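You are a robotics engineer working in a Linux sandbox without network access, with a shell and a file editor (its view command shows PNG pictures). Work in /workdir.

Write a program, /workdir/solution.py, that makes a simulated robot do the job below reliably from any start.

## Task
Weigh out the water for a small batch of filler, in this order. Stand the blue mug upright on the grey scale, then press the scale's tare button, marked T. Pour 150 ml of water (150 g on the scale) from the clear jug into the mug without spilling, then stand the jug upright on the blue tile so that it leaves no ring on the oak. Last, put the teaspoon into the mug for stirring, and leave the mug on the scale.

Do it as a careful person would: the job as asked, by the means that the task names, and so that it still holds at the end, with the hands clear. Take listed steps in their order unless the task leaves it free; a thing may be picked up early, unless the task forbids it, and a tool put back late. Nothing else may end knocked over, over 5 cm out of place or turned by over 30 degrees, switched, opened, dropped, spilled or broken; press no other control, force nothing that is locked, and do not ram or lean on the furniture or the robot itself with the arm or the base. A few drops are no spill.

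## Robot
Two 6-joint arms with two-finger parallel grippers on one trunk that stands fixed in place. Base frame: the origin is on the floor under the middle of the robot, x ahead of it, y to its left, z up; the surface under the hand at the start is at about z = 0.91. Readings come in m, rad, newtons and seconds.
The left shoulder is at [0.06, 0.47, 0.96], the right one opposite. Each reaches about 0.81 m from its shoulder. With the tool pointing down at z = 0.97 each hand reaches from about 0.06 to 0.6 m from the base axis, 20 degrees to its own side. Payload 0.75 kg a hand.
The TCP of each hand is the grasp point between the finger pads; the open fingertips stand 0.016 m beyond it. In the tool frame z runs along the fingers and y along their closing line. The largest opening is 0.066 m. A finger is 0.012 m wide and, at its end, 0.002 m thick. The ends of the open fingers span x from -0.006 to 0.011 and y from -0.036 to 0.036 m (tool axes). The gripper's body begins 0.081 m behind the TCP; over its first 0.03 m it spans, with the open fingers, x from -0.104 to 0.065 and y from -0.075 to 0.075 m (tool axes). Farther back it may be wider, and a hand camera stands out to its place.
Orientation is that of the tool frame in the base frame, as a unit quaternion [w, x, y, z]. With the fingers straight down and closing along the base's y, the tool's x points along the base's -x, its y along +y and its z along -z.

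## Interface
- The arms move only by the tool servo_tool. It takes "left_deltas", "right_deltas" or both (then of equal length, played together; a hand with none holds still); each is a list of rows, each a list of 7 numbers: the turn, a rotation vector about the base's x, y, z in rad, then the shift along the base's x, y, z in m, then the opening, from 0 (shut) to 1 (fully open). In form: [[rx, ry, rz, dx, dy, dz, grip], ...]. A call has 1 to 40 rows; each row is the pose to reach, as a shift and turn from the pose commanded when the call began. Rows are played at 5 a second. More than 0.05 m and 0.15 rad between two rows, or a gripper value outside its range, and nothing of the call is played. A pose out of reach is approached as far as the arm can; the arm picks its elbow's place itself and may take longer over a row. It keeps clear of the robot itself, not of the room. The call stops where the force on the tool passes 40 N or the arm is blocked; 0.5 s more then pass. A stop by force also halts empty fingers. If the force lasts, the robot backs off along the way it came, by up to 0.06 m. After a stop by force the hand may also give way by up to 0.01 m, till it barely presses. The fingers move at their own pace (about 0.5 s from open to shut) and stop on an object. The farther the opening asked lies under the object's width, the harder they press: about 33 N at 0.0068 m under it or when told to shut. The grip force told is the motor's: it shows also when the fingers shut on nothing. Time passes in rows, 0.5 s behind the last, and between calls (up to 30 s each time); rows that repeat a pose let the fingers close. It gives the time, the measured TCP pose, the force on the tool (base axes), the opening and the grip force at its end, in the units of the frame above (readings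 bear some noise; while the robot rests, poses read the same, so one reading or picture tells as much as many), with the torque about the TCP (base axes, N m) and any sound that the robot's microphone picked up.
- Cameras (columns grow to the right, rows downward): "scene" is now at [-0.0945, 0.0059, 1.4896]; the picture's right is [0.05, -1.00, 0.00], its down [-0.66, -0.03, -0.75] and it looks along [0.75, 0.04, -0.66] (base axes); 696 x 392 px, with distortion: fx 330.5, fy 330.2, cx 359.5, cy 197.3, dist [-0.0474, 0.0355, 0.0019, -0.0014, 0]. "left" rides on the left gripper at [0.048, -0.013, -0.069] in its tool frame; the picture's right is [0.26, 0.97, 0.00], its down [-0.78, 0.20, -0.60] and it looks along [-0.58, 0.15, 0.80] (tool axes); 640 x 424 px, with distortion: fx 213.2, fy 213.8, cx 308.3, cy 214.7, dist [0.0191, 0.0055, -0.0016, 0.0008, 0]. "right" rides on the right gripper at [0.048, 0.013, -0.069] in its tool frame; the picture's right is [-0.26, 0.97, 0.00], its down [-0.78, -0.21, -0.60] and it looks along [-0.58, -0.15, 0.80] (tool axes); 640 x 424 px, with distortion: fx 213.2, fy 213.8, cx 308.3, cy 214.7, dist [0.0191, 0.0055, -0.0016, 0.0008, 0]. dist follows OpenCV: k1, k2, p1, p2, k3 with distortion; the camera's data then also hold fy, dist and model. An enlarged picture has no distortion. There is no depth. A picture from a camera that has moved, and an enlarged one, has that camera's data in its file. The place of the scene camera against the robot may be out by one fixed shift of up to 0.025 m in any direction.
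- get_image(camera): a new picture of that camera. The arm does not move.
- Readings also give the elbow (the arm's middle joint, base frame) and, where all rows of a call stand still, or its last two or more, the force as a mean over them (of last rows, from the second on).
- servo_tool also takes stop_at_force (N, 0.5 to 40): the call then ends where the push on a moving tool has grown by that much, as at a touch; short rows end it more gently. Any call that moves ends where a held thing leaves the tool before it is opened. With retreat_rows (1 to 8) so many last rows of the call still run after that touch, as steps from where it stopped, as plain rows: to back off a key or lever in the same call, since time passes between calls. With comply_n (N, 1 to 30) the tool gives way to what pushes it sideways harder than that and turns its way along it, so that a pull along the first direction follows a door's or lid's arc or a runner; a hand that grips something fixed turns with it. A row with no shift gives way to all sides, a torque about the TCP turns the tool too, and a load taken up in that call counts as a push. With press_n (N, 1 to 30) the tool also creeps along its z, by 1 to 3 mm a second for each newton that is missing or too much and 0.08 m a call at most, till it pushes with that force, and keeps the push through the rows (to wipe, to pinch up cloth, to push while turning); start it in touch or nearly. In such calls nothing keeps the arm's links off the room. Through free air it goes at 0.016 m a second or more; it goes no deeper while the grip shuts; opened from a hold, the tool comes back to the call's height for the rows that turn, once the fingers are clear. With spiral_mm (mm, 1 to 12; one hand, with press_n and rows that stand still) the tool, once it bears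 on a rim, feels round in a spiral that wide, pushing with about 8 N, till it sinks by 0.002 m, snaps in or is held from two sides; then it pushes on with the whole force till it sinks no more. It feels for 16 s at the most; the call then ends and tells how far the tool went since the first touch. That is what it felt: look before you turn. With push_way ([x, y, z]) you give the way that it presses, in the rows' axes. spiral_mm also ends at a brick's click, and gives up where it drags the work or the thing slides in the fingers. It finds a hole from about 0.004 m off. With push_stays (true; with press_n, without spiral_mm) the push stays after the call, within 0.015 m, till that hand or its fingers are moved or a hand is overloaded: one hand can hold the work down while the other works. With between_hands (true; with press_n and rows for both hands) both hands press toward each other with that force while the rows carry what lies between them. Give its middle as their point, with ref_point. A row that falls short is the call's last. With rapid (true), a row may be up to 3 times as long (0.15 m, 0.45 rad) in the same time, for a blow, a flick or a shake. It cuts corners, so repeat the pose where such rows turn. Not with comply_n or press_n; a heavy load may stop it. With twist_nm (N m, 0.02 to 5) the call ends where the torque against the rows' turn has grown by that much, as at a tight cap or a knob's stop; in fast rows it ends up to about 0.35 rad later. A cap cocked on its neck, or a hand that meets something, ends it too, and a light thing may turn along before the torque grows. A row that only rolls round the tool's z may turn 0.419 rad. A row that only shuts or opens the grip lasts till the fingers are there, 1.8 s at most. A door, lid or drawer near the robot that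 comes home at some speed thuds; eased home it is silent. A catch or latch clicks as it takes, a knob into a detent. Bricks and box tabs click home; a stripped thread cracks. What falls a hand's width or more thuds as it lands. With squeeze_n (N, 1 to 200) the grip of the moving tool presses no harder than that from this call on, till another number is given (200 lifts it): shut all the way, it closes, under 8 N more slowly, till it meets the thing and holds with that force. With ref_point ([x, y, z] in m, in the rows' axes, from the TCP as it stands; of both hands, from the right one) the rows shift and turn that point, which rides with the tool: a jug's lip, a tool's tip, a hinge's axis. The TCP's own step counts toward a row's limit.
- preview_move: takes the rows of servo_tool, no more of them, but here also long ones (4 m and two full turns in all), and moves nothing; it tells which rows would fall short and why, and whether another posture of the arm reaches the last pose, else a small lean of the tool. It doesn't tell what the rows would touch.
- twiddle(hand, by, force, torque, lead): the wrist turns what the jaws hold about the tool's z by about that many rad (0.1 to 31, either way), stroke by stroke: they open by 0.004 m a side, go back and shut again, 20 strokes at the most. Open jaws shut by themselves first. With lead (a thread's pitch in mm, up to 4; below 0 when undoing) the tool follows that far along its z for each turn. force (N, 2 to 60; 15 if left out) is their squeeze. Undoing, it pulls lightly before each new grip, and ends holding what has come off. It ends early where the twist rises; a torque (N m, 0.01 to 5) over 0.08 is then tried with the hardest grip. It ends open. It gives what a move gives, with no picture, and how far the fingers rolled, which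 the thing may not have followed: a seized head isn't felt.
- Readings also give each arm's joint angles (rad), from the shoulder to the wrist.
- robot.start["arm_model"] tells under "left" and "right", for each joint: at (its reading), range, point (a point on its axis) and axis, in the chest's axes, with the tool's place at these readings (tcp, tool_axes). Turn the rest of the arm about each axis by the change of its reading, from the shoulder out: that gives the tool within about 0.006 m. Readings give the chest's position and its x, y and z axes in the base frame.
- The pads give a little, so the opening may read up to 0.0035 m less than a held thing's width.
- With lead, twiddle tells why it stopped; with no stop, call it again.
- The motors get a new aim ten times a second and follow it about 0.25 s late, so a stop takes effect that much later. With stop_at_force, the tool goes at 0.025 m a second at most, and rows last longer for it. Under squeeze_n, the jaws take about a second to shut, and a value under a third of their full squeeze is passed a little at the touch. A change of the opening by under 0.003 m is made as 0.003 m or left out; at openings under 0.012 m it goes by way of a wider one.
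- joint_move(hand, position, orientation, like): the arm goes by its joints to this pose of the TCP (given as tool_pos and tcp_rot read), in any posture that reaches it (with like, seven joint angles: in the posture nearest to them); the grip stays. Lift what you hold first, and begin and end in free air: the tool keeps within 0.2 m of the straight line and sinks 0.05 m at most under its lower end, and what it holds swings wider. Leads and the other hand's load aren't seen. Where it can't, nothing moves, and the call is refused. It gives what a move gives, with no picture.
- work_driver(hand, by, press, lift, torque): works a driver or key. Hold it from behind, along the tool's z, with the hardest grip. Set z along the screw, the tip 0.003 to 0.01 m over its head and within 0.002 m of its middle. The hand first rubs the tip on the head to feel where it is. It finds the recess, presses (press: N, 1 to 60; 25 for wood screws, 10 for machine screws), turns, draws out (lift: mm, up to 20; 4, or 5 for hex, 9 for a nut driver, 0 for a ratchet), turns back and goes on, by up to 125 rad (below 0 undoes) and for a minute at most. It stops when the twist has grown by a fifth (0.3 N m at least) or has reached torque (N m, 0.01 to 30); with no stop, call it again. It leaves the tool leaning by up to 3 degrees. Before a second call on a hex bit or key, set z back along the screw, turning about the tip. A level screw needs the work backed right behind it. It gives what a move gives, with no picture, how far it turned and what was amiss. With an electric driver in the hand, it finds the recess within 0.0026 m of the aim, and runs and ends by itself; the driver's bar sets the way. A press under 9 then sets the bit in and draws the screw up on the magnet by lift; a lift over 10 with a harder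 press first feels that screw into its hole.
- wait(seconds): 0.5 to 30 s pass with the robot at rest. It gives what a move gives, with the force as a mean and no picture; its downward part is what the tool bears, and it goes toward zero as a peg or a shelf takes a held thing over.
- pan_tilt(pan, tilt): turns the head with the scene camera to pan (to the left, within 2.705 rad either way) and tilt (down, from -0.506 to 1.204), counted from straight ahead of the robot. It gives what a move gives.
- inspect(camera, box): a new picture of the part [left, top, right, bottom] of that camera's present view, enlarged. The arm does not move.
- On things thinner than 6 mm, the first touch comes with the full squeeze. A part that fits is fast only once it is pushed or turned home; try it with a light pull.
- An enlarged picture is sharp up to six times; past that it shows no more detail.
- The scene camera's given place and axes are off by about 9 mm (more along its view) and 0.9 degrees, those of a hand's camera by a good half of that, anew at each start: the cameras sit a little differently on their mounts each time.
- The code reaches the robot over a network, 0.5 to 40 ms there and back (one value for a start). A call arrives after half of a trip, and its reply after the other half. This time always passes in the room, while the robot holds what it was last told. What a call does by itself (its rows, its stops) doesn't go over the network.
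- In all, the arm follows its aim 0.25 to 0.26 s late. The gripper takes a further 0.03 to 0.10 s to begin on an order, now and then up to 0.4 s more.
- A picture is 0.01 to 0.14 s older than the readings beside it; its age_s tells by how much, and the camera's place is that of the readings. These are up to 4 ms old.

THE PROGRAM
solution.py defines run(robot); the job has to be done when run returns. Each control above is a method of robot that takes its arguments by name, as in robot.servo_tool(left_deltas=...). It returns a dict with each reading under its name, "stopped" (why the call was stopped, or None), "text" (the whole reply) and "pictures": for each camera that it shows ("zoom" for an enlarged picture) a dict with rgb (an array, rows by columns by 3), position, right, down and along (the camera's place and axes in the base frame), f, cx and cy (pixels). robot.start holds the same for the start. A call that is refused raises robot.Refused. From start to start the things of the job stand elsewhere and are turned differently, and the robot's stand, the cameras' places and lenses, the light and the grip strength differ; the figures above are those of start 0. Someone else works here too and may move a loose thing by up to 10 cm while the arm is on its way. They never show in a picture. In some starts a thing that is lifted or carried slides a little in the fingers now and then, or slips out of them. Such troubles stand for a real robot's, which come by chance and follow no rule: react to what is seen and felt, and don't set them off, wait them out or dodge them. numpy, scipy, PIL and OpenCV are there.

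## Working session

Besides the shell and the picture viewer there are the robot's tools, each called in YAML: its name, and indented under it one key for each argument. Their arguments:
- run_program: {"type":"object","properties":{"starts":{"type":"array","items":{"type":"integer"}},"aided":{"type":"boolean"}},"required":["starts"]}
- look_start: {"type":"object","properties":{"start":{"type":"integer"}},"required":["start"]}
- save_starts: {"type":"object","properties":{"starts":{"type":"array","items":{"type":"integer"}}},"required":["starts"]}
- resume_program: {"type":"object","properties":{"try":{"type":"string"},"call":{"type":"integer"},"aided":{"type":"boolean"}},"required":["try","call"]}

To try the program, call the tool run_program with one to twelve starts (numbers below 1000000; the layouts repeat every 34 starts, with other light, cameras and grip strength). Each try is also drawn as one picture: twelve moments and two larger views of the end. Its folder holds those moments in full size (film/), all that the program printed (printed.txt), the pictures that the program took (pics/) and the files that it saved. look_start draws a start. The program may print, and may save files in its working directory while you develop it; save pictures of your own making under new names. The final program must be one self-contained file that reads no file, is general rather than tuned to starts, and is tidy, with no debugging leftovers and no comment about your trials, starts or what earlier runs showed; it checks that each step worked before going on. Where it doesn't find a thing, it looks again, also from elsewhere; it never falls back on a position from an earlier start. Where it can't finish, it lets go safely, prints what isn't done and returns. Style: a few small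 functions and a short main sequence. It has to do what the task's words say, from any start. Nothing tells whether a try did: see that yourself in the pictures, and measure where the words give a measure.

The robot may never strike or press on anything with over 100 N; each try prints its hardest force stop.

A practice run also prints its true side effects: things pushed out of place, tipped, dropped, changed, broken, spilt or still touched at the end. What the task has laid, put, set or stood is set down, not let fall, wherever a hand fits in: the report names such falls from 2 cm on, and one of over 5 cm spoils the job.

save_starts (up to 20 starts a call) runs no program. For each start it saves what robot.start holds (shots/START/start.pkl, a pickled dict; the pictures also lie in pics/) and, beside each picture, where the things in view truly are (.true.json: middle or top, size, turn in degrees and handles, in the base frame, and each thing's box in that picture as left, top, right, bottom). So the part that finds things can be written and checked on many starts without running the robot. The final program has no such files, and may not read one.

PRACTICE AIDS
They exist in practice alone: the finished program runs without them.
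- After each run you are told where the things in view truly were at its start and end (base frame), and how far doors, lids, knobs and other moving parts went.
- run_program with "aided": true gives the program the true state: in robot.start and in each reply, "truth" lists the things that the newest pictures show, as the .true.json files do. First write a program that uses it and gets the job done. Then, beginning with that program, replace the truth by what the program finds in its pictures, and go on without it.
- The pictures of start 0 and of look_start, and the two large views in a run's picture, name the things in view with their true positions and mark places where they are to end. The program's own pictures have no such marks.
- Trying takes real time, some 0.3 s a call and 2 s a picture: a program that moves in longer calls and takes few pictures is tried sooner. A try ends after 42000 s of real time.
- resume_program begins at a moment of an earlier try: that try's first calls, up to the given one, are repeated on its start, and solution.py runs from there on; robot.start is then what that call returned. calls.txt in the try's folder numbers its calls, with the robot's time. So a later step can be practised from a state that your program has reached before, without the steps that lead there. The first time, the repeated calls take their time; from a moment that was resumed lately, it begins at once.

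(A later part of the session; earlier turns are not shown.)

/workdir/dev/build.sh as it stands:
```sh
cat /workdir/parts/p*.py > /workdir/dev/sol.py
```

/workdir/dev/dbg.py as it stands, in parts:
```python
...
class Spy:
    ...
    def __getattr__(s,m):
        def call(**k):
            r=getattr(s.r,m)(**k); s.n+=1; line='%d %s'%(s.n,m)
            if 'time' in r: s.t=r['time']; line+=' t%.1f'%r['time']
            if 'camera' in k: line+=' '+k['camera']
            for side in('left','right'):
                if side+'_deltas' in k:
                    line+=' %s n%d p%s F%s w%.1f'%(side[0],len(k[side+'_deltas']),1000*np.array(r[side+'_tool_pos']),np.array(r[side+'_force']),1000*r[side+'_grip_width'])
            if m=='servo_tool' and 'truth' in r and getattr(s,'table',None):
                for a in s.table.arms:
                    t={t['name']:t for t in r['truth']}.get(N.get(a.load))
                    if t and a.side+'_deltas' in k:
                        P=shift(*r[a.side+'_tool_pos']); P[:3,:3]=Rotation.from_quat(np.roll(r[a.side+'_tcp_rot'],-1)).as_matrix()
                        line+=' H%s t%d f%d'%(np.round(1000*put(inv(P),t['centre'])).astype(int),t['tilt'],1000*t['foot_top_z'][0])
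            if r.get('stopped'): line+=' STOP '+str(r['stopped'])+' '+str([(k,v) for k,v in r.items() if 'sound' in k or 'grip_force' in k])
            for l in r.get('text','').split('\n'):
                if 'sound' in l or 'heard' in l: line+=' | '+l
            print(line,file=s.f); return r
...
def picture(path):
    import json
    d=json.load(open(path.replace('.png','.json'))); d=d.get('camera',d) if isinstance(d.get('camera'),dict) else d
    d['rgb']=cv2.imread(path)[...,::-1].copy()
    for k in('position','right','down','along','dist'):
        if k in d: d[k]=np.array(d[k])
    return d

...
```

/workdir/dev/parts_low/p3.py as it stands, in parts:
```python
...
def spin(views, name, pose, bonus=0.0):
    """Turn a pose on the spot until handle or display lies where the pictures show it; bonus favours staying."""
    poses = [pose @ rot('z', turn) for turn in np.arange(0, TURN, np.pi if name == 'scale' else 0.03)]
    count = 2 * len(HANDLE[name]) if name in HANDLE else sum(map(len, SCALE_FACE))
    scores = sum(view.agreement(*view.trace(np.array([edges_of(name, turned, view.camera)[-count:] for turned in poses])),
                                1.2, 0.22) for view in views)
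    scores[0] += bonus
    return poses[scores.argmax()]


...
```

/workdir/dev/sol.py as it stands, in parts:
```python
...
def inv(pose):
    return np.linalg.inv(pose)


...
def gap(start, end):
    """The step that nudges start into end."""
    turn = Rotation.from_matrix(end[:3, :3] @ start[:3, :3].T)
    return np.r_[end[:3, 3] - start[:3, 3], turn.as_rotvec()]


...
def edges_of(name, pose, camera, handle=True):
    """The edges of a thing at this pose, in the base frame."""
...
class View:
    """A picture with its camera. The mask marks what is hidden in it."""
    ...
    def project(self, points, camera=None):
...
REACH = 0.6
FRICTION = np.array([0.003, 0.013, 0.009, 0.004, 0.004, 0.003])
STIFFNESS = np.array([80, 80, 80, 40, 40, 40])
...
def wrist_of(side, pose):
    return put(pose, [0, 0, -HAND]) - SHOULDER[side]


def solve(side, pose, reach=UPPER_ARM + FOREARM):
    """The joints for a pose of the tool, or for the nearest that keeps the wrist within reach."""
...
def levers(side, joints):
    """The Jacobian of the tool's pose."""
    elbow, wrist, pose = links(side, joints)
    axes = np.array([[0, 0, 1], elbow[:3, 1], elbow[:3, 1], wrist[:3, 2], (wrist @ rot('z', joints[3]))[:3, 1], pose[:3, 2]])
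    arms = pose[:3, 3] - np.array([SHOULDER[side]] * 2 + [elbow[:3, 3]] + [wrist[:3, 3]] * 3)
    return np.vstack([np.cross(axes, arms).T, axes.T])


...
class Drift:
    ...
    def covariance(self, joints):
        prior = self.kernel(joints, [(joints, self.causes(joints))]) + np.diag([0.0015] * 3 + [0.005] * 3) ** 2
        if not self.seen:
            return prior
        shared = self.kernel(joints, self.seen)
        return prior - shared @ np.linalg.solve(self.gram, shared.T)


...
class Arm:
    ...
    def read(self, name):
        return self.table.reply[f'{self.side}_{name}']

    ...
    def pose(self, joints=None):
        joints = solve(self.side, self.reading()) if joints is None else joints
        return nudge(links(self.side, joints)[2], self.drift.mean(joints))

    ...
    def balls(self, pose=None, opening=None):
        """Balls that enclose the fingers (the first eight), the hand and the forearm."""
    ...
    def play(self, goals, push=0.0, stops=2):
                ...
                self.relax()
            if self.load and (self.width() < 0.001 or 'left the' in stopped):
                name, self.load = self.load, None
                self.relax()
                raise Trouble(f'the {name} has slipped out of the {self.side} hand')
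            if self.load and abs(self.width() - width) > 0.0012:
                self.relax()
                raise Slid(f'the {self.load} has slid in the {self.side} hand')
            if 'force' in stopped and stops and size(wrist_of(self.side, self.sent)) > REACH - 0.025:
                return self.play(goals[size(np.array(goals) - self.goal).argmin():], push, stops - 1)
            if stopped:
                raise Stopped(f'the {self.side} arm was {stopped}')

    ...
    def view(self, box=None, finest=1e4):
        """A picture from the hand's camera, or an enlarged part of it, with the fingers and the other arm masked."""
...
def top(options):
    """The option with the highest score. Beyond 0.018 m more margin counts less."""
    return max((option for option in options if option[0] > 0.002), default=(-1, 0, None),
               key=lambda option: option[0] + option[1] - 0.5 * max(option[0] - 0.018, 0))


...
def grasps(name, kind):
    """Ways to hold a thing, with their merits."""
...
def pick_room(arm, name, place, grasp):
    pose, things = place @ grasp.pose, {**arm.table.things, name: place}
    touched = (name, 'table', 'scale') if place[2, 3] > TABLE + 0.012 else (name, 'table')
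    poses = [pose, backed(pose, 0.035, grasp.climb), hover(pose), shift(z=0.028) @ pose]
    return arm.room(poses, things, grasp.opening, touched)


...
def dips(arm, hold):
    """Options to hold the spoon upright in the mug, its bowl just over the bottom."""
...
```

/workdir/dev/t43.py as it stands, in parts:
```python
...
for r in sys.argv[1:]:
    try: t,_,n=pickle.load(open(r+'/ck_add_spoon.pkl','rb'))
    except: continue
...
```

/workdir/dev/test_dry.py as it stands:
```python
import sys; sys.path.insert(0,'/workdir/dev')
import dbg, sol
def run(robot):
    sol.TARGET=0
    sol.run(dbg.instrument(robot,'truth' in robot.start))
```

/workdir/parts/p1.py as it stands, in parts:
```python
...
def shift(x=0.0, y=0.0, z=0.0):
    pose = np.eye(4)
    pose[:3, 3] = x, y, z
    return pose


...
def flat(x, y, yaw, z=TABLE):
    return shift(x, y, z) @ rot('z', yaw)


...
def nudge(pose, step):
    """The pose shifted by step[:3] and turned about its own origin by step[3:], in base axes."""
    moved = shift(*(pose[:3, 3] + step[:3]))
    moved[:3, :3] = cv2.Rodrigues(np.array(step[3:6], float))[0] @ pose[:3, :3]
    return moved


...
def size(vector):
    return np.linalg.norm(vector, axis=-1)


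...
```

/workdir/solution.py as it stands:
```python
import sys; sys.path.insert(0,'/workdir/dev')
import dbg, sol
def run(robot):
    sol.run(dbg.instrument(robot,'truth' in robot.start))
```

View /workdir/dev/m1.png

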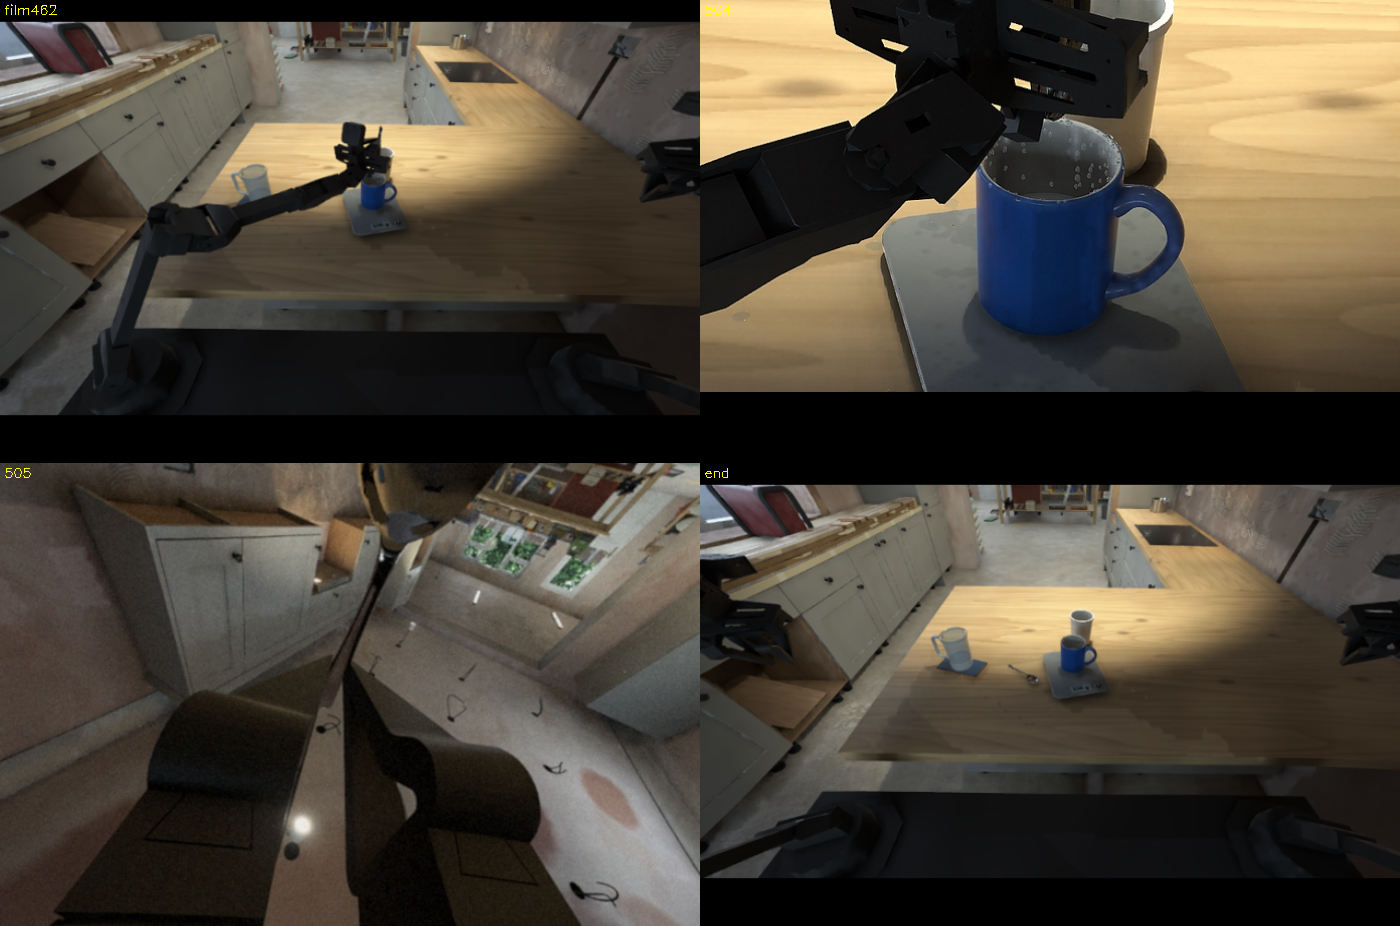

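```bash
cd /workdir; cat > dev/t64.py <<'E'
import sys; sys.path.insert(0,'/workdir/dev')
from dbg import *
d='/workdir/runs/047_start10/'
table,_,_=pickle.load(open(d+'ck_add_spoon.pkl','rb')); arm=table.arms[0]
own=View(picture(d+'pics/505_left.png')); z=picture(d+'pics/504_zoom.png'); view=View(z)
st=pickle.load(open('/workdir/shots/10/start.pkl','rb')); S=shift(*st['left_tool_pos']); S[:3,:3]=Rotation.from_quat(np.roll(st['left_tcp_rot'],-1)).as_matrix()
nominal=inv(S)@View(st['pictures']['left']).camera
reading=own.camera@inv(nominal); j=solve('left',reading); P=arm.pose(j)
print('joints',j.round(2).tolist(),'drift',1000*gap(reading,P),'spread',1000*np.sqrt(np.diag(arm.drift.covariance(j))))
print('nominal',nominal.round(3).tolist()); print('mount',arm.mount[:3,3]*1000)
print(table.fix if hasattr(table,'fix') else [k for k in table.__dict__])
for k,v in table.__dict__.items():
    if isinstance(v,np.ndarray) and v.shape==(4,4): print(k); view.camera=v@view.camera
im=cv2.convertScaleAbs(cv2.resize(z['rgb'],None,fx=2,fy=2)[...,::-1],alpha=1.0); im=(255*(im/255.)**0.5).astype(np.uint8)
k=im.shape[1]/view.rgb.shape[1]
for b in arm.balls(P,0.007):
    c=view.project(b[None,:3])[0]; e=view.project((b[:3]+b[3]*view.camera[:3,0])[None])[0]
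    cv2.circle(im,tuple(int(x) for x in k*c),int(k*size(e-c)),(0,255,0),1)
e=edges_of('mug',table.things['mug'],view.camera)
for p in view.project(e[e[:,2]<5,:3]): cv2.circle(im,tuple(int(x) for x in k*p),1,(0,0,255),-1)
cv2.imwrite('dev/m1.png',im)
E
python dev/t64.py; sed -n '/^class Table/,$p' parts/p3.py
```

```text
joints [-0.89, 0.83, 0.88, 2.2, 0.47, -2.2] drift [27.   0.5  0.6 -3.7  2.   5.3] spread [ 5.7  5.5  6.4 13.4 13.2 13.5]
nominal [[0.255, -0.777, -0.576, 0.048], [0.967, 0.205, 0.152, -0.012], [0.0, -0.595, 0.803, -0.069], [0.0, 0.0, 0.0, 1.0]]
mount [ 52.4 -12.7 -76.4]
['robot', 'things', 'views', 'arms', 'correction', 'wide', 'reply', 'wet', 'grams', 'blind_spots', 'tried']
correction
class Table:
    """The places of the things, as the head camera sees them, and the state of the work."""

    def __init__(self, robot):
        self.robot, self.things, self.views, self.arms = robot, {}, {}, []
        self.correction, self.wide, self.reply = np.eye(4), None, robot.start
        self.wet, self.grams, self.blind_spots = False, 0, []

    def blind(self, camera):
        """How often the display could not be read from about there."""
        return sum(size(spot - camera[:3, 3]) < 0.09 for spot in self.blind_spots)

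    def face(self):
        self.robot.pan_tilt(pan=0.0, tilt=0.75)
        self.wide = View(self.robot.get_image(camera='scene')['pictures']['scene'])
        self.wide.camera = self.correction @ self.wide.camera
        self.wide.find_oak()

    def zoom(self, points, name=None, finest=950):
        """An enlarged picture of these points, in which all that may cover the named thing is masked."""
        view = View(self.robot.inspect(camera='scene', box=self.wide.box_round(points))['pictures']['zoom'], finest)
        view.camera, view.oak = self.correction @ view.camera, self.wide.oak
        for other, pose in without(self.things, name).items():
            if name and other in RADIUS and size(pose[:2, 3]) < size(points.mean(0)[:2]) + 0.1:
                view.hide(hull_of(other, pose))
        if name == 'spoon':
            self.hide_scale_marks(view)
        for arm in self.arms:
            view.hide_balls(arm.balls())
            if name and arm.load not in (None, name):
                view.hide(hull_of(arm.load, arm.pose() @ arm.hold))
        return view

    def hide_scale_marks(self, view):
        """Mask the scale's rim and controls, which are as thin and shiny as the spoon."""
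        marks = edges_of('scale', self.things['scale'], view.camera)[:, :3]
        view.hide_balls(np.c_[marks, np.full(len(marks), 0.005)])
        view.hide(display_corners(self.things['scale']))

    def search(self, name, eye):
        """Look for a thing all over the table, with the head or a hand as the eye; True if it was found."""
        overview = eye.zoom(grid(*zip(*WORKTOP), [TABLE, TABLE + 0.1]), name)
        spots = grid(*[np.arange(*span, 0.005 if name == 'spoon' else 0.008) for span in zip(*WORKTOP)], [TABLE])
        spots = spots[overview.shows(overview.project(spots + [0, 0, HEIGHT[name] / 2]))]
        rivals = {other: pose for other, pose in without(self.things, name).items()
                  if BASE.get(name) != other and BASE.get(other) != name}
        for other, pose in rivals.items():
            overview.hide(hull_of(other, pose))
        if BASE.get(name) in self.things:
            spots[lies_on(BASE[name], self.things[BASE[name]], spots), 2] += HEIGHT[BASE[name]]
        found = []
        for score, rough in scan(overview, name, spots):
            view = eye.zoom(hull_of(name, rough, 0.05 if name in HANDLE else 0.02), name)
            pose, share = locate(view, name, rough, 0 if self.views else 0.03)
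            if share > (0.6 if name == 'cup' else 0.36) and clearance(np.r_[pose[:3, 3], 0.01][None], rivals) > 0:
                found.append((score + share, pose, view))
        if found:
            _, self.things[name], view = max(found, key=lambda entry: entry[0])
            if eye is self:
                self.views.setdefault(name, view)
        return bool(found)

    def update(self, name):
        """Find a thing again near where it was; True if it is there."""
        pose, margin = self.things[name], 0.05 if name in HANDLE else 0.02
        view = self.zoom(hull_of(name, pose, margin), name)
        if match(view, name, pose) is None:
            return True
        pose, share = refine(view, name, pose, [0.004, 0.004, 0, 0, 0, 0.04], [5, 3, 2, 2])
        elsewhere, better = locate(view, name, pose)
        if better > max(share + 0.1, 0.36):
            pose, share = locate(self.zoom(hull_of(name, elsewhere, margin), name), name, elsewhere)
        if share > 0.36:
            self.things[name] = pose
        return share > 0.36

    def level(self):
        """Correct the head camera's height and tilt so that the things have their known sizes."""
        names = [name for name in self.views if name not in ('cup', 'spoon')]
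        views, pivot = [self.views[name] for name in names], shift(0.55, 0, TABLE)
        lift = np.mean([self.things[name][2, 3] for name in names]) - TABLE

        def change(x):
            return nudge(pivot, np.r_[0, 0, x[0] - lift, x[1:3], 0]) @ inv(pivot)

        def placed(x, i):
            return shift(*x[3 + 3 * i:5 + 3 * i], -lift) @ self.things[names[i]] @ rot('z', x[5 + 3 * i])

        def model(x, i):
            camera = change(x) @ views[i].camera
            return camera, edges_of(names[i], placed(x, i), camera)

        x = fit_edges(views, model, [0.02, 0.015, 0.015] + [0.03, 0.03, 0.1] * len(names), [4, 3, 2, 2])[0]
        self.things.update({name: placed(x, i) for i, name in enumerate(names)})
        self.correction = change(x) @ self.correction
        for view in views + [self.wide]:
            view.camera = change(x) @ view.camera
```

View /workdir/dev/m1.png

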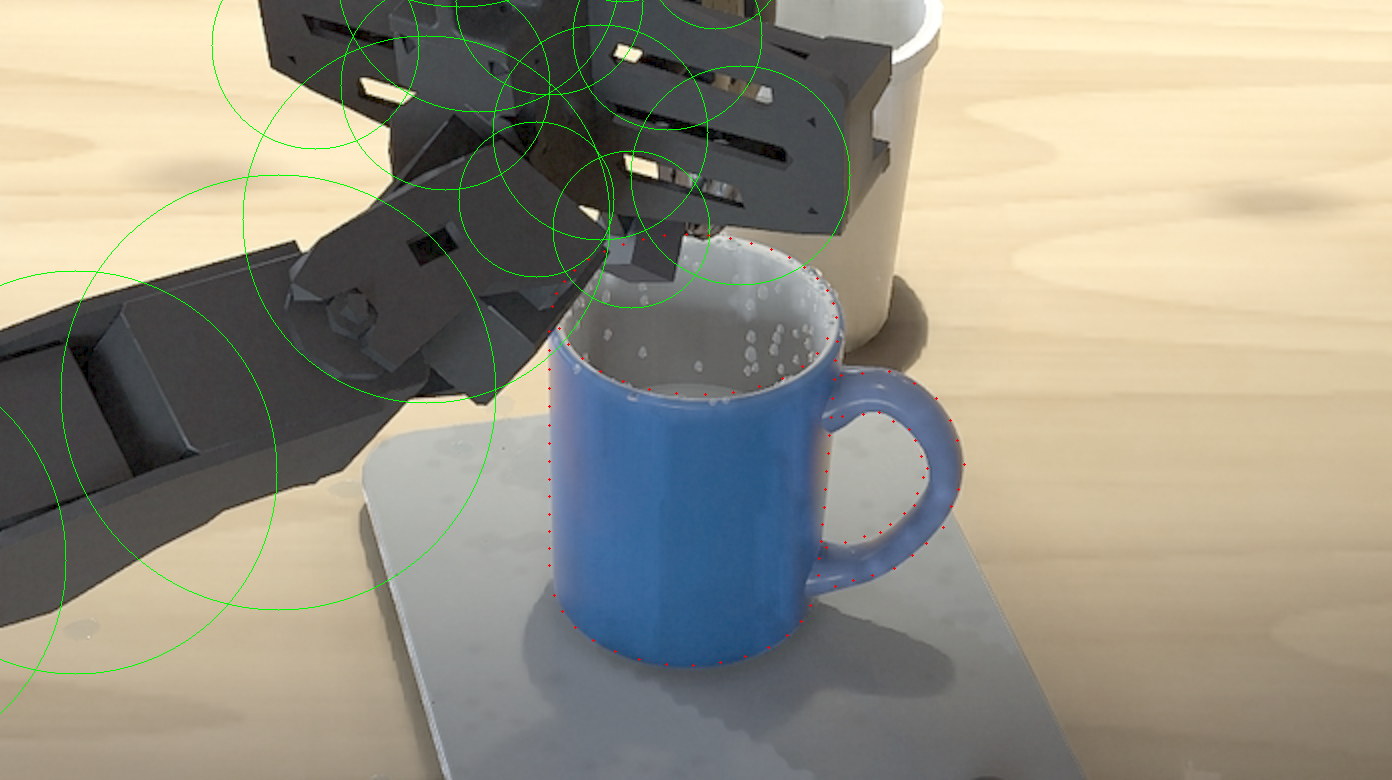

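```bash
cd /workdir; cat > dev/t65.py <<'E'
import sys; sys.path.insert(0,'/workdir/dev')
from dbg import *
d='/workdir/runs/047_start10/'
table,_,_=pickle.load(open(d+'ck_add_spoon.pkl','rb'))
for sp in (flat(.413,.041,np.radians(-164)),flat(.537,.137,np.radians(-131))):
  table.things['spoon']=sp
  for arm in table.arms:
    for g,m in grasps('spoon','stem'):
        pr=pick_room(arm,'spoon',sp,g); mg,w,p=top(dips(arm,inv(g.pose)))
        o='%s z(%.2f %.2f) x%.0f pick %.0f dip %.0f merit %.1f'%(arm.side,g.pose[0,2],g.pose[2,2],g.pose[0,0],1000*pr,1000*mg,1000*(m+w))
        if p is not None: o+=' pitch %.2f j%s spoon z %s'%(np.arcsin(-p[2,2]),solve(arm.side,p).round(2).tolist(),(p@inv(g.pose))[:3,2].round(2).tolist())
        if pr>-0.03: print(o)
  print()
E
python dev/t65.py; grep -n "SPOON" parts/p2.py | head; sed -n '/^SPOON_BOWL/,/^def /p' parts/p2.py | head -30; grep -n "^WALL\|^WORKTOP\|^HANDLE" -A3 parts/p2.py parts/p3.py | head -30
```

```text
left z(0.00 -1.00) x-1 pick -16 dip 18 merit -3.4 pitch 0.12 j[-0.67, 0.93, 0.9, -1.93, 0.36, -1.14] spoon z [-0.53, 0.84, 0.12]
left z(-0.18 -0.98) x-1 pick 1 dip 10 merit -8.9 pitch 0.06 j[-0.6, 1.07, 0.68, -1.71, 0.67, -1.35] spoon z [-0.29, 0.93, 0.24]
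left z(-0.54 -0.84) x1 pick 4 dip -1000 merit -10.0
left z(-0.36 -0.93) x1 pick 3 dip 5 merit -9.2 pitch -0.13 j[-0.85, 1.02, 0.91, 2.51, 0.59, -2.55] spoon z [-0.85, 0.48, 0.24]
left z(-0.17 -0.99) x1 pick 1 dip 14 merit -5.2 pitch 0.07 j[-0.85, 0.96, 0.87, 2.06, 0.39, -2.12] spoon z [-0.85, 0.48, 0.24]
left z(-0.00 -1.00) x1 pick -17 dip 18 merit -3.4 pitch 0.12 j[-0.86, 0.93, 0.89, 1.9, 0.36, -1.97] spoon z [-0.87, 0.49, 0.12]
right z(-0.54 -0.84) x1 pick 4 dip -1000 merit -10.0
right z(-0.36 -0.93) x1 pick -16 dip 5 merit -9.2 pitch -0.13 j[0.79, 0.88, 1.19, -2.6, 0.71, 2.66] spoon z [-0.88, -0.42, 0.24]

left z(0.00 -1.00) x-1 pick -26 dip 18 merit -3.4 pitch 0.12 j[-0.67, 0.93, 0.9, -1.93, 0.36, -1.14] spoon z [-0.53, 0.84, 0.12]
left z(-0.18 -0.98) x-1 pick -20 dip 10 merit -8.9 pitch 0.06 j[-0.6, 1.07, 0.68, -1.71, 0.67, -1.35] spoon z [-0.29, 0.93, 0.24]
left z(-0.54 -0.84) x1 pick -11 dip -1000 merit -10.0
left z(-0.36 -0.93) x1 pick -15 dip 5 merit -9.2 pitch -0.13 j[-0.85, 1.02, 0.91, 2.51, 0.59, -2.55] spoon z [-0.85, 0.48, 0.24]
left z(-0.17 -0.99) x1 pick -21 dip 14 merit -5.2 pitch 0.07 j[-0.85, 0.96, 0.87, 2.06, 0.39, -2.12] spoon z [-0.85, 0.48, 0.24]
left z(-0.00 -1.00) x1 pick -27 dip 18 merit -3.4 pitch 0.12 j[-0.86, 0.93, 0.89, 1.9, 0.36, -1.97] spoon z [-0.87, 0.49, 0.12]

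10:SPOON_BOWL = arc(1, 0, 25) * [0.0225, 0.0145, 0] + [0.048, 0, 0.009]
11:SPOON_SIDE = through([[-0.068, 0.004, 0.001], [-0.05, 0.0045, 0.001], [-0.03, 0.004, 0.003],
13:SPOON_END = arc(0.004, 0.001, 7, 1.9, 4.4) - [0.066, 0, 0]
73:        edges = curves(SPOON_BOWL, SPOON_SIDE, SPOON_SIDE * [1, -1, 1], SPOON_END)
90:        bowl, stem = SPOON_BOWL[:-1:2] - [0.048, 0, 0], SPOON_SIDE[::2] * [1, 0, 1] - [0.048, 0, 0]
SPOON_BOWL = arc(1, 0, 25) * [0.0225, 0.0145, 0] + [0.048, 0, 0.009]
SPOON_SIDE = through([[-0.068, 0.004, 0.001], [-0.05, 0.0045, 0.001], [-0.03, 0.004, 0.003],
                      [0.0, 0.0026, 0.009], [0.02, 0.002, 0.012]], 0.006)
SPOON_END = arc(0.004, 0.001, 7, 1.9, 4.4) - [0.066, 0, 0]
SCALE_TOP = outline(0.17, 0.22, 0.02, 0.0175, 0.009)
SCALE_FACE = [outline(0.06, 0.024, 0.0005, 0, 0.004) + DISPLAY, arc(0.009, -0.0015, 13) + BUTTON]
TILE_TOP = outline(0.15, 0.075, 0.0005, 0.008, 0.008)


def curves(*lines):
parts/p2.py:4:HANDLE = dict(
parts/p2.py-5-    mug=through([[0.042, 0, 0.076], [0.054, 0, 0.08], [0.066, 0, 0.074], [0.0725, 0, 0.058],
parts/p2.py-6-                 [0.069, 0, 0.04], [0.059, 0, 0.026], [0.043, 0, 0.016]], 0.006),
parts/p2.py-7-    jug=through([[0.043, 0, 0.104], [0.069, 0, 0.103], [0.079, 0, 0.092], [0.0775, 0, 0.04],
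--
parts/p2.py:9:WALL = dict(mug=(0.039, 0.039), jug=(0.0343, 0.0388), cup=(0.0345, 0.04))
parts/p2.py-10-SPOON_BOWL = arc(1, 0, 25) * [0.0225, 0.0145, 0] + [0.048, 0, 0.009]
parts/p2.py-11-SPOON_SIDE = through([[-0.068, 0.004, 0.001], [-0.05, 0.0045, 0.001], [-0.03, 0.004, 0.003],
parts/p2.py-12-                      [0.0, 0.0026, 0.009], [0.02, 0.002, 0.012]], 0.006)
--
parts/p3.py:4:WORKTOP = (0.2, -0.56), (0.92, 0.5)
parts/p3.py-5-
parts/p3.py-6-
parts/p3.py-7-def hull_of(name, pose, more=0.004):
```

```bash
cd /workdir; cat > dev/t66.py <<'E'
import sys; sys.path.insert(0,'/workdir/dev')
from dbg import *
import glob
d='/workdir/runs/047_start10/'
st=pickle.load(open('/workdir/shots/10/start.pkl','rb')); S=shift(*st['left_tool_pos']); S[:3,:3]=Rotation.from_quat(np.roll(st['left_tcp_rot'],-1)).as_matrix()
nominal=inv(S)@View(st['pictures']['left']).camera
for f in sorted(glob.glob(d+'pics/*_left.png')):
    P=View(picture(f)).camera@inv(nominal); j=solve('left',P); M=np.linalg.inv(levers('left',j)).T[:3]*(FRICTION*STIFFNESS)
    print(f[-12:],(1000*P[:3,3]).round(),j.round(2).tolist(),'r %.3f'%size(wrist_of('left',P)),'pitch %.2f'%np.arcsin(-P[2,2]),size(M.T),'sum %.0f'%size(M.T).sum())
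E
python dev/t66.py; for f in runs/0[34]*/printed.txt; do grep -H "spoon has slipped\|has slid\|askew\|slipped" $f; done | cut -c1-140
```

```text
000_left.png [ 300.  471. 1158.] [0.0, -0.14, 1.39, 0.0, 1.9, 0.0] r 0.465 pitch 1.57 [1.  3.5 3.7 0.  0.5 0.5] sum 9
020_left.png [ 353.  175. 1146.] [-0.79, 0.14, 1.21, 0.0, 1.38, -0.0] r 0.499 pitch 1.16 [0.7 3.6 4.2 0.2 0.6 0.4] sum 10
022_left.png [ 249.  112. 1147.] [-1.27, 0.21, 1.13, 0.38, 1.57, -0.96] r 0.511 pitch 1.13 [0.7 3.8 4.4 0.1 0.6 0.3] sum 10
122_left.png [ 309.  391. 1046.] [-0.93, -0.58, 2.41, 1.16, 0.99, -1.57] r 0.216 pitch 0.48 [2.  5.1 2.5 0.5 1.2 0.8] sum 12
126_left.png [ 358.  390. 1008.] [-0.67, -0.35, 2.43, 1.39, 0.68, -1.78] r 0.212 pitch 0.49 [1.5 5.2 2.5 1.  0.9 1. ] sum 12
129_left.png [391. 394. 988.] [-0.54, -0.19, 2.4, 1.66, 0.56, -2.01] r 0.219 pitch 0.49 [1.3 5.1 2.5 1.4 0.7 1.1] sum 12
135_left.png [ 392.  395. 1010.] [-0.53, -0.25, 2.36, 1.5, 0.55, -1.82] r 0.231 pitch 0.49 [1.3 4.8 2.6 1.3 0.8 1.1] sum 12
152_left.png [ 684.  100. 1037.] [-0.46, 0.94, 0.74, -0.77, 0.38, 0.77] r 0.565 pitch 0.37 [0.4 5.1 6.6 1.5 0.6 1.2] sum 15
153_left.png [ 684.  100. 1036.] [-0.46, 0.94, 0.74, -0.76, 0.38, 0.77] r 0.565 pitch 0.37 [0.4 5.1 6.6 1.4 0.6 1.2] sum 15
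161_left.png [ 684.  101. 1041.] [-0.46, 0.93, 0.77, -0.92, 0.35, 0.91] r 0.562 pitch 0.33 [0.4 4.9 6.4 1.7 0.5 1.4] sum 15
165_left.png [ 678.  105. 1014.] [-0.47, 0.91, 0.84, -0.78, 0.32, 0.77] r 0.553 pitch 0.40 [0.4 4.6 5.8 1.7 0.6 1.3] sum 14
172_left.png [ 700.  200. 1005.] [-0.45, 0.83, 1.02, 0.9, 0.23, -1.02] r 0.529 pitch 0.41 [0.5 4.  4.9 2.2 0.5 1.7] sum 14
188_left.png [ 385.  390. 1007.] [-0.6, -0.24, 2.45, 1.8, 0.66, -2.2] r 0.207 pitch 0.37 [1.4 5.3 2.5 1.3 0.8 1. ] sum 12
221_left.png [ 308.  385. 1048.] [-0.96, -0.56, 2.39, 1.16, 1.02, -1.59] r 0.222 pitch 0.49 [1.9 5.  2.6 0.4 1.2 0.8] sum 12
226_left.png [ 361.  392. 1006.] [-0.65, -0.34, 2.42, 1.41, 0.66, -1.8] r 0.213 pitch 0.50 [1.5 5.2 2.5 1.1 0.9 1. ] sum 12
230_left.png [389. 395. 990.] [-0.54, -0.21, 2.4, 1.6, 0.56, -1.96] r 0.220 pitch 0.50 [1.3 5.  2.6 1.4 0.7 1.1] sum 12
234_left.png [ 390.  397. 1014.] [-0.54, -0.27, 2.35, 1.46, 0.56, -1.78] r 0.233 pitch 0.49 [1.3 4.8 2.6 1.2 0.8 1.1] sum 12
254_left.png [ 681.  104. 1037.] [-0.46, 0.92, 0.77, -0.76, 0.38, 0.76] r 0.562 pitch 0.38 [0.4 4.9 6.3 1.4 0.6 1.1] sum 15
255_left.png [ 681.  104. 1037.] [-0.46, 0.92, 0.77, -0.76, 0.38, 0.76] r 0.561 pitch 0.38 [0.4 4.9 6.3 1.4 0.6 1.2] sum 15
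269_left.png [ 642.   77. 1108.] [-0.61, 0.76, 0.87, 0.24, 0.22, 0.26] r 0.550 pitch 0.28 [0.5 4.5 5.6 1.5 0.7 1.2] sum 14
407_left.png [ 590.  413. 1013.] [0.06, 0.36, 1.76, -1.81, 0.47, 1.98] r 0.385 pitch 0.39 [0.7 3.5 3.1 1.1 0.4 0.9] sum 10
408_left.png [ 590.  413. 1014.] [0.06, 0.36, 1.76, -1.81, 0.47, 1.98] r 0.385 pitch 0.38 [0.7 3.5 3.1 1.1 0.4 0.9] sum 10
442_left.png [ 327.   36. 1032.] [-1.09, 0.68, 0.79, 0.18, 1.58, -1.02] r 0.559 pitch 1.37 [0.5 4.8 6.1 0.  0.7 0.3] sum 12
451_left.png [334.  34. 960.] [-1.07, 0.7, 0.99, 0.17, 1.36, -1.02] r 0.533 pitch 1.38 [0.5 4.1 5.  0.  0.6 0.3] sum 10
459_left.png [338.  36. 927.] [-1.07, 0.72, 1.07, 0.18, 1.25, -1.04] r 0.521 pitch 1.37 [0.5 3.9 4.7 0.  0.6 0.3] sum 10
484_left.png [ 381.   44. 1027.] [-1.07, 0.78, 0.68, 0.38, 1.6, -1.33] r 0.572 pitch 1.18 [0.5 5.4 7.2 0.  0.8 0.3] sum 14
488_left.png [409.  54. 962.] [-1.01, 0.8, 0.85, 0.39, 1.4, -1.36] r 0.552 pitch 1.17 [0.5 4.5 5.8 0.1 0.7 0.3] sum 12
495_left.png [415.  56. 929.] [-1.0, 0.82, 0.93, 0.4, 1.29, -1.39] r 0.541 pitch 1.17 [0.5 4.2 5.3 0.1 0.6 0.3] sum 11
505_left.png [ 561.  -35. 1148.] [-0.89, 0.83, 0.88, 2.2, 0.47, -2.2] r 0.548 pitch -0.13 [0.5 4.4 5.6 1.2 0.5 1. ] sum 13
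549_left.png [ 402.   53. 1035.] [-0.95, 0.9, 0.4, 0.2, 1.78, -1.24] r 0.593 pitch 1.37 [ 0.5  8.6 11.8  0.1  1.3  0.3] sum 23
553_left.png [414.  57. 962.] [-0.93, 0.86, 0.72, 0.19, 1.51, -1.25] r 0.567 pitch 1.37 [0.5 5.2 6.8 0.  0.8 0.3] sum 13
563_left.png [414.  59. 927.] [-0.93, 0.86, 0.84, 0.2, 1.39, -1.27] r 0.553 pitch 1.36 [0.5 4.6 5.8 0.  0.7 0.2] sum 12
runs/031_start34/printed.txt:Trying to put the teaspoon into the mug: the spoon has slipped out of the right hand.
runs/035_start37/printed.txt:Trying to stand the mug on the scale: the mug has slid in the right hand.
runs/035_start43/printed.txt:Trying to stand the mug on the scale: the mug has slipped out of the right hand.
runs/035_start43/printed.txt:Trying to stand the mug on the scale: the mug has slid in the right hand.
runs/035_start46/printed.txt:    raise Slid(f'the {self.load} has slid in the {self.side} hand')
runs/035_start46/printed.txt:sol.Slid: the jug has slid in the left hand
runs/036_start52/printed.txt:Trying to put the teaspoon into the mug: the spoon has slipped out of the left hand.
runs/037_start69/printed.txt:Trying to stand the mug on the scale: the mug has slid in the right hand.
runs/037_start71/printed.txt:Trying to put the teaspoon into the mug: the spoon has slipped out of the right hand.
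runs/039_start106/printed.txt:Trying to put the teaspoon into the mug: the spoon has slid in the left hand.
runs/039_start87/printed.txt:Trying to pour the water: the jug has slid in the left hand.
runs/043_start103/printed.txt:Trying to stand the mug on the scale: the mug has slipped out of the right hand.
runs/047_start10/printed.txt:Trying to put the teaspoon into the mug: the spoon has slipped out of the left hand.
runs/047_start10/printed.txt:Trying to put the teaspoon into the mug: the spoon has slipped out of the left hand.
```

```bash
cd /workdir; python - <<'E'
import re
s=open('dev/dbg.py').read()
s=s.replace("""            if r.get('stopped'): line+=""","""            if m=='servo_tool' and getattr(s,'table',None):
                for a in s.table.arms:
                    if a.side+'_deltas' in k:
                        P=shift(*r[a.side+'_tool_pos']); P[:3,:3]=Rotation.from_quat(np.roll(r[a.side+'_tcp_rot'],-1)).as_matrix()
                        cmd=[solve(a.side,nudge(a.sent,np.roll(np.array(row[:6]),3))) for row in k[a.side+'_deltas']]
                        with open('joints.pkl','ab') as f: pickle.dump(dict(n=s.n,side=a.side,cmd=np.array(cmd),q=solve(a.side,P),raw=r.get(a.side+'_joint angles'),F=r[a.side+'_force'],M=r[a.side+'_moment'],load=a.load,stop=r.get('stopped'),goal=a.goal,sag=a.sag.copy(),slack=a.slack.copy()),f)
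            if r.get('stopped'): line+=""")
open('dev/dbg.py','w').write(s)
import sys; sys.path.insert(0,'dev'); from ed import *
sub('p5',"size(wrist_of(self.side, self.sent)) > REACH - 0.025","size(wrist_of(self.side, self.sent)) > REACH - 0.08")
E
sh dev/build.sh; cp dev/test_dry.py solution.py
```

```text
(no output)
```

run_program:
  starts: [46,87,10]
  aided: true

```text
start 46: the program ran to its end; ended at 319 s after 295 calls; force stops 0; side effects: none; picture: runs/048_start46/film.png
truly, at the start (base frame, m): mug middle [0.544, -0.248, 0.957], turned -139.0 degrees; batch scale middle [0.584, -0.027, 0.919], turned 163.0 degrees; gauging jug middle [0.403, 0.348, 0.97], turned 134.0 degrees; navy wall tile middle [0.756, 0.264, 0.914], turned 1.0 degrees; teaspoon middle [0.411, -0.065, 0.917], turned 118.0 degrees
truly, at the end (base frame, m): mug middle [0.562, -0.043, 0.975], turned -137.0 degrees; batch scale middle [0.584, -0.027, 0.919], turned 163.0 degrees; batch scale tare button middle [0.557, 0.071, 0.929], slid to -0.0 (shut 0.0, open 0.002); gauging jug middle [0.751, 0.286, 0.978], turned 108.0 degrees; navy wall tile middle [0.756, 0.264, 0.914], turned 1.0 degrees; teaspoon middle [0.597, -0.015, 1.002], turned -150.0 degrees
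truly, parts that move: batch scale tare button slides from 0 (shut) to 2 (open) mm: -0 at the start, -0 to 2 on the way, -0 at the end
Trying to put the teaspoon into the mug: the spoon has slipped out of the right hand.
Done, with 0 g of water in the mug.

start 87: the program ran to its end; ended at 315 s after 295 calls; force stops 0; side effects: none; picture: runs/048_start87/film.png
truly, at the start (base frame, m): mug middle [0.448, -0.417, 0.957], turned 116.0 degrees; batch scale middle [0.537, -0.168, 0.919], turned -104.0 degrees; batch scale tare button middle [0.44, -0.201, 0.929], slid to -0.0 (shut 0.0, open 0.002); gauging jug middle [0.377, 0.064, 0.97], turned -9.0 degrees; navy wall tile middle [0.644, 0.009, 0.914], turned -8.0 degrees; teaspoon middle [0.332, -0.351, 0.917], turned 100.0 degrees
truly, at the end (base frame, m): mug middle [0.521, -0.098, 0.975], turned 91.0 degrees; batch scale middle [0.537, -0.168, 0.919], turned -104.0 degrees; batch scale tare button middle [0.44, -0.201, 0.929], slid to -0.0 (shut 0.0, open 0.002); gauging jug middle [0.648, 0.033, 0.978], turned 84.0 degrees; navy wall tile middle [0.644, 0.009, 0.914], turned -8.0 degrees; teaspoon middle [0.54, -0.1, 1.0], turned -164.0 degrees
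truly, parts that move: batch scale tare button slides from 0 (shut) to 2 (open) mm: -0 at the start, -0 to 2 on the way, -0 at the end
Trying to stand the mug on the scale: the mug is no longer where it was.
Trying to pour the water: the handle of the jug points elsewhere.
Trying to put the teaspoon into the mug: the spoon has slipped out of the right hand.
Done, with 0 g of water in the mug.

start 10: the program ran to its end; ended at 449 s after 363 calls; force stops 2, the hardest at 41 N; side effects: scale was pushed out of place; teaspoon is still touched; mug blue is still touched; picture: runs/048_start10/film.png
truly, at the start (base frame, m): mug middle [0.521, -0.221, 0.957], turned -173.0 degrees; batch scale middle [0.542, -0.028, 0.919], turned -77.0 degrees; batch scale tare button middle [0.471, -0.101, 0.929], slid to -0.0 (shut 0.0, open 0.002); gauging jug middle [0.4, 0.346, 0.97], turned 105.0 degrees; navy wall tile middle [0.577, 0.346, 0.914], turned 73.0 degrees; teaspoon middle [0.306, 0.04, 0.917], turned 175.0 degrees
truly, at the end (base frame, m): mug middle [0.271, 0.499, 1.193], turned -59.0 degrees; batch scale middle [0.552, 0.034, 0.919], turned -39.0 degrees; batch scale tare button middle [0.541, -0.067, 0.929], slid to -0.0 (shut 0.0, open 0.002); gauging jug middle [0.579, 0.364, 0.978], turned 78.0 degrees; navy wall tile middle [0.577, 0.346, 0.914], turned 73.0 degrees; teaspoon middle [0.264, 0.524, 1.208], turned -155.0 degrees
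truly, parts that move: batch scale tare button slides from 0 (shut) to 2 (open) mm: -0 at the start, -0 to 2 on the way, -0 at the end
Trying to put the teaspoon into the mug: the spoon is no longer where it was.
Trying to put the teaspoon into the mug: the spoon has slid in the left hand.
Trying to put the teaspoon into the mug: the spoon has slipped out of the left hand.
Trying to put the teaspoon into the mug: the scale can't be read.
Trying to put the teaspoon into the mug: the scale can't be read.
Trying to put the teaspoon into the mug: the scale can't be read.
Trying to put the teaspoon into the mug: the scale can't be read.
Trying to put the teaspoon into the mug: the scale can't be read.
Not done: put the teaspoon into the mug
```

```bash
cd /workdir; awk '/== STEP put the tea/{f=1} f' runs/048_start10/log.txt | grep -v "register\|get_image\|inspect\|read_display\|locate" | cut -c1-135 | sed -n '1,125p' | grep -v "update \(cup\|tile\|jug\)"
```

```text
   == STEP put the teaspoon into the mug wall 339 cpu 27
   CHECKPOINT add_spoon 187
   -- match mug 0.51
   -- update mug True (587 -32 928 y-107 t0)
   -- match spoon 0.91
   -- update spoon True (332 32 910 y175 t0)
   >> take spoon
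190 servo_tool t211.7 l n40 p[ 377.7  112.4 1069.3] F[-12.4  17.4  -9. ] w29.7
191 servo_tool t213.6 l n7 p[ 327.1   35.5 1029.5] F[-10.7  23.7  -9. ] w29.7
192 servo_tool t214.3 l n1 p[ 325.    34.7 1033.1] F[-12.4  22.6 -10.2] w29.7
   -- match spoon 0.88
   -- match spoon 0.82
195 servo_tool t217.2 l n8 p[335.4  36.  962.2] F[ 1.4 -4.3  6.8] w29.7
196 servo_tool t217.9 l n1 p[336.2  36.1 960.3] F[ 0.8 -0.2  4.9] w29.7
197 servo_tool t218.6 l n1 p[336.   34.8 959.4] F[-0.2  2.1  4.7] w29.7
198 servo_tool t219.3 l n1 p[334.4  33.6 960.4] F[-6.1  8.3 -7. ] w29.7
199 servo_tool t220.1 l n1 p[336.5  34.3 962.4] F[ 0.5 -1.1 -3.4] w29.7
   -- match spoon 0.09
   -- match spoon 0.28
   >> recover
   >> release
202 servo_tool t221.4 l n1 p[336.5  34.  962.6] F[-1.7  3.3 -0.4] w29.7
203 servo_tool t223.5 l n8 p[ 331.    33.  1029.2] F[ -5.4  10.7 -10.2] w29.7
204 servo_tool t232.1 l n40 p[ 317.2  492.9 1193.7] F[11.8 -0.2 10.9] w29.7
205 servo_tool t234.0 l n7 p[ 267.8  523.2 1195.6] F[ 8.6  3.9 11.5] w29.7
206 servo_tool t235.1 r n3 p[ 272.7 -512.1 1201.9] F[ 1.7 -2.1  5.8] w0.0
   -- match scale 0.73
   -- update scale True (565 -39 910 y-77 t0)
   -- match tile 0.94
   -- match cup 0.81
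   -- match spoon 0.11
   -- update spoon True (398 50 910 y173 t0)
   -- match mug 0.53
   -- update mug True (587 -32 928 y-107 t0)
   -- match jug 0.66
   -- match mug 0.51
   -- update mug True (587 -32 928 y-107 t0)
   -- match spoon 0.62
   -- update spoon True (398 50 910 y173 t0)
   >> take spoon
216 servo_tool t245.1 l n40 p[ 433.8  155.  1087.2] F[-17.8  16.7 -12.8] w29.7
217 servo_tool t247.4 l n9 p[ 389.6   51.4 1034. ] F[-16.2  24.5 -12.3] w29.7
   -- match spoon 0.61
   -- match spoon 0.8
220 servo_tool t250.3 l n8 p[401.9  51.8 962.1] F[ 2.9 -4.5  7.1] w29.7
   -- match spoon 0.58
   -- match spoon 0.7
223 servo_tool t252.2 l n4 p[405.4  51.8 941.9] F[ 2.8 -5.5  7.8] w29.7
224 servo_tool t253.1 l n1 p[406.   51.5 934. ] F[ 2.8 -4.8  6.1] w29.7
225 servo_tool t253.8 l n1 p[405.6  52.2 929.6] F[ 2.3 -3.5  7. ] w29.7
226 servo_tool t254.6 l n1 p[405.9  51.6 927.3] F[ 3.7 -4.8 10.9] w29.7
227 servo_tool t255.4 l n1 p[406.   51.3 927.2] F[  9.3 -13.   17.9] w29.0
   -- descend [ 1.9 -0.1 -0.8 -7.3 -7.4  4. ]
228 servo_tool t256.1 l n1 p[405.9  51.2 927.2] F[ 6.4 -9.7  8.8] w29.0
   -- match spoon 0.57
   -- match spoon 0.74
231 servo_tool t257.7 l n1 p[406.7  50.  927.2] F[  8.1 -12.2   6. ] w7.0
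232 servo_tool t258.8 l n3 p[406.4  51.4 942.3] F[-2.9  2.9 -8.9] w7.0 H[37  2  3] t18 f921
233 servo_tool t259.5 l n1 p[407.8  52.6 945.6] F[ 3.9 -3.3 -7. ] w7.0 H[37  2  2] t18 f924
234 servo_tool t260.4 l n1 p[405.6  50.4 949.4] F[ 0.1  1.  -9.6] w7.0 H[37  2  2] t19 f928
   -- track 0 (399 48 931 y173 t1) ERR [ 4.  -1.1 -1.9] yaw 176 tilt 19
236 servo_tool t265.7 l n23 p[ 568.1  -29.5 1164.6] F[ 1. -4.  5.] w1.4 H[39  7 12] t101 f1054
   >> recover
   >> put_back
   -- track 0 (603 -35 1131 y153 t77) ERR [-7.   6.   7.8] yaw -153 tilt 101
   >> set_down
238 servo_tool t270.0 l n19 p[411.5  54.4 996.1] F[ 3.5  0.7 28.1] w2.4 H[ 7  0 11] t101 f914
239 servo_tool t271.4 l n2 p[410.6  51.6 981.7] F[-2.4  5.2 -1.8] w1.4 H[-1  1 -7] t103 f920 STOP stopped in row 2 (left hand): the for
240 servo_tool t272.3 l n2 p[408.5  53.1 974.3] F[-12.8  23.4  27.1] w1.4 H[-1  1 -8] t103 f914
241 servo_tool t273.2 l n1 p[409.9  52.9 974.7] F[-4.   5.8  1.4] w0.3 H[ -2   1 -10] t101 f918 STOP stopped in row 1 (left hand): the 
   >> recover
   >> release
242 servo_tool t274.3 l n2 p[407.4  52.8 970.2] F[-10.6  17.1  21.8] w1.8
243 servo_tool t276.4 l n8 p[393.7  47.2 991.2] F[-18.9  25.7 -13.4] w1.0
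244 servo_tool t277.4 l n2 p[ 404.7   51.2 1026.4] F[ 5.6 -9.  -6.8] w1.0
245 servo_tool t285.9 l n40 p[ 331.1  494.6 1197.7] F[13.9  0.3  9.3] w1.0
246 servo_tool t288.1 l n8 p[ 271.3  525.  1197.3] F[9.5 3.8 9.6] w1.4
247 servo_tool t289.2 r n3 p[ 273.  -511.8 1200.7] F[ 1.3 -1.3  2.1] w0.0
   -- match scale 0.12
   -- update scale False (565 -39 910 y-77 t0)
   -- search scale (578 23 910 y-40 t0)
   -- match tile 0.91
   -- match cup 0.81
   -- match mug 0.1
   -- update mug False (587 -32 928 y-107 t0)
   -- search mug (691 411 910 y-177 t0)
   -- match jug 0.67
   -- match mug 0.42
   -- update mug True (691 411 910 y-177 t0)
   >> weigh
   >> watch
261 servo_tool t298.5 l n31 p[ 414.4   54.6 1057.2] F[-9.5 13.  -7.3] w1.4
264 servo_tool t301.2 l n8 p[ 363.8  110.1 1133.7] F[ 11.6 -15.8   3.7] w1.4
267 servo_tool t304.9 l n10 p[ 430.8  109.4 1093.9] F[-7.5  5.6 -5. ] w1.4
270 servo_tool t309.1 l n13 p[ 474.3  165.4 1140.1] F[-14.    6.   -9.4] w1.4
   >> recover
273 servo_tool t317.1 l n31 p[ 269.8  528.9 1197.7] F[7.  4.5 6.4] w1.4
274 servo_tool t318.2 r n3 p[ 272.5 -511.8 1201.1] F[-1.7 -2.3 -2.8] w0.0
   -- match scale 0.76
   -- update scale True (577 23 910 y-40 t0)
   -- match tile 0.94
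   -- match cup 0.85
   -- match mug 0.45
   -- update mug True (690 411 910 y-177 t0)
   -- match jug 0.66
   -- match mug 0.4
   -- update mug True (691 411 910 y-177 t0)
   >> weigh
   >> watch
282 servo_tool t325.3 r n26 p[ 408.4 -114.2 1065.2] F[-1.9 -3.2  3.1] w65.5
285 servo_tool t327.9 r n7 p[ 353.8 -167.6 1145.6] F[9.9 9.3 4.9] w65.5
288 servo_tool t333.0 r n19 p[ 389.3  -83.3 1136.5] F[ -9.3 -16.1 -11.3] w65.5
291 servo_tool t336.4 r n11 p[ 440.2 -136.3 1123. ] F[15.4 11.9  9.2] w65.5
   >> recover
294 servo_tool t338.3 l n3 p[ 268.7  528.5 1197. ] F[3.8 2.6 0.1] w1.4
295 servo_tool t345.1 r n31 p[ 277.9 -511.5 1199. ] F[ 8.  -0.9  6.7] w65.5
```

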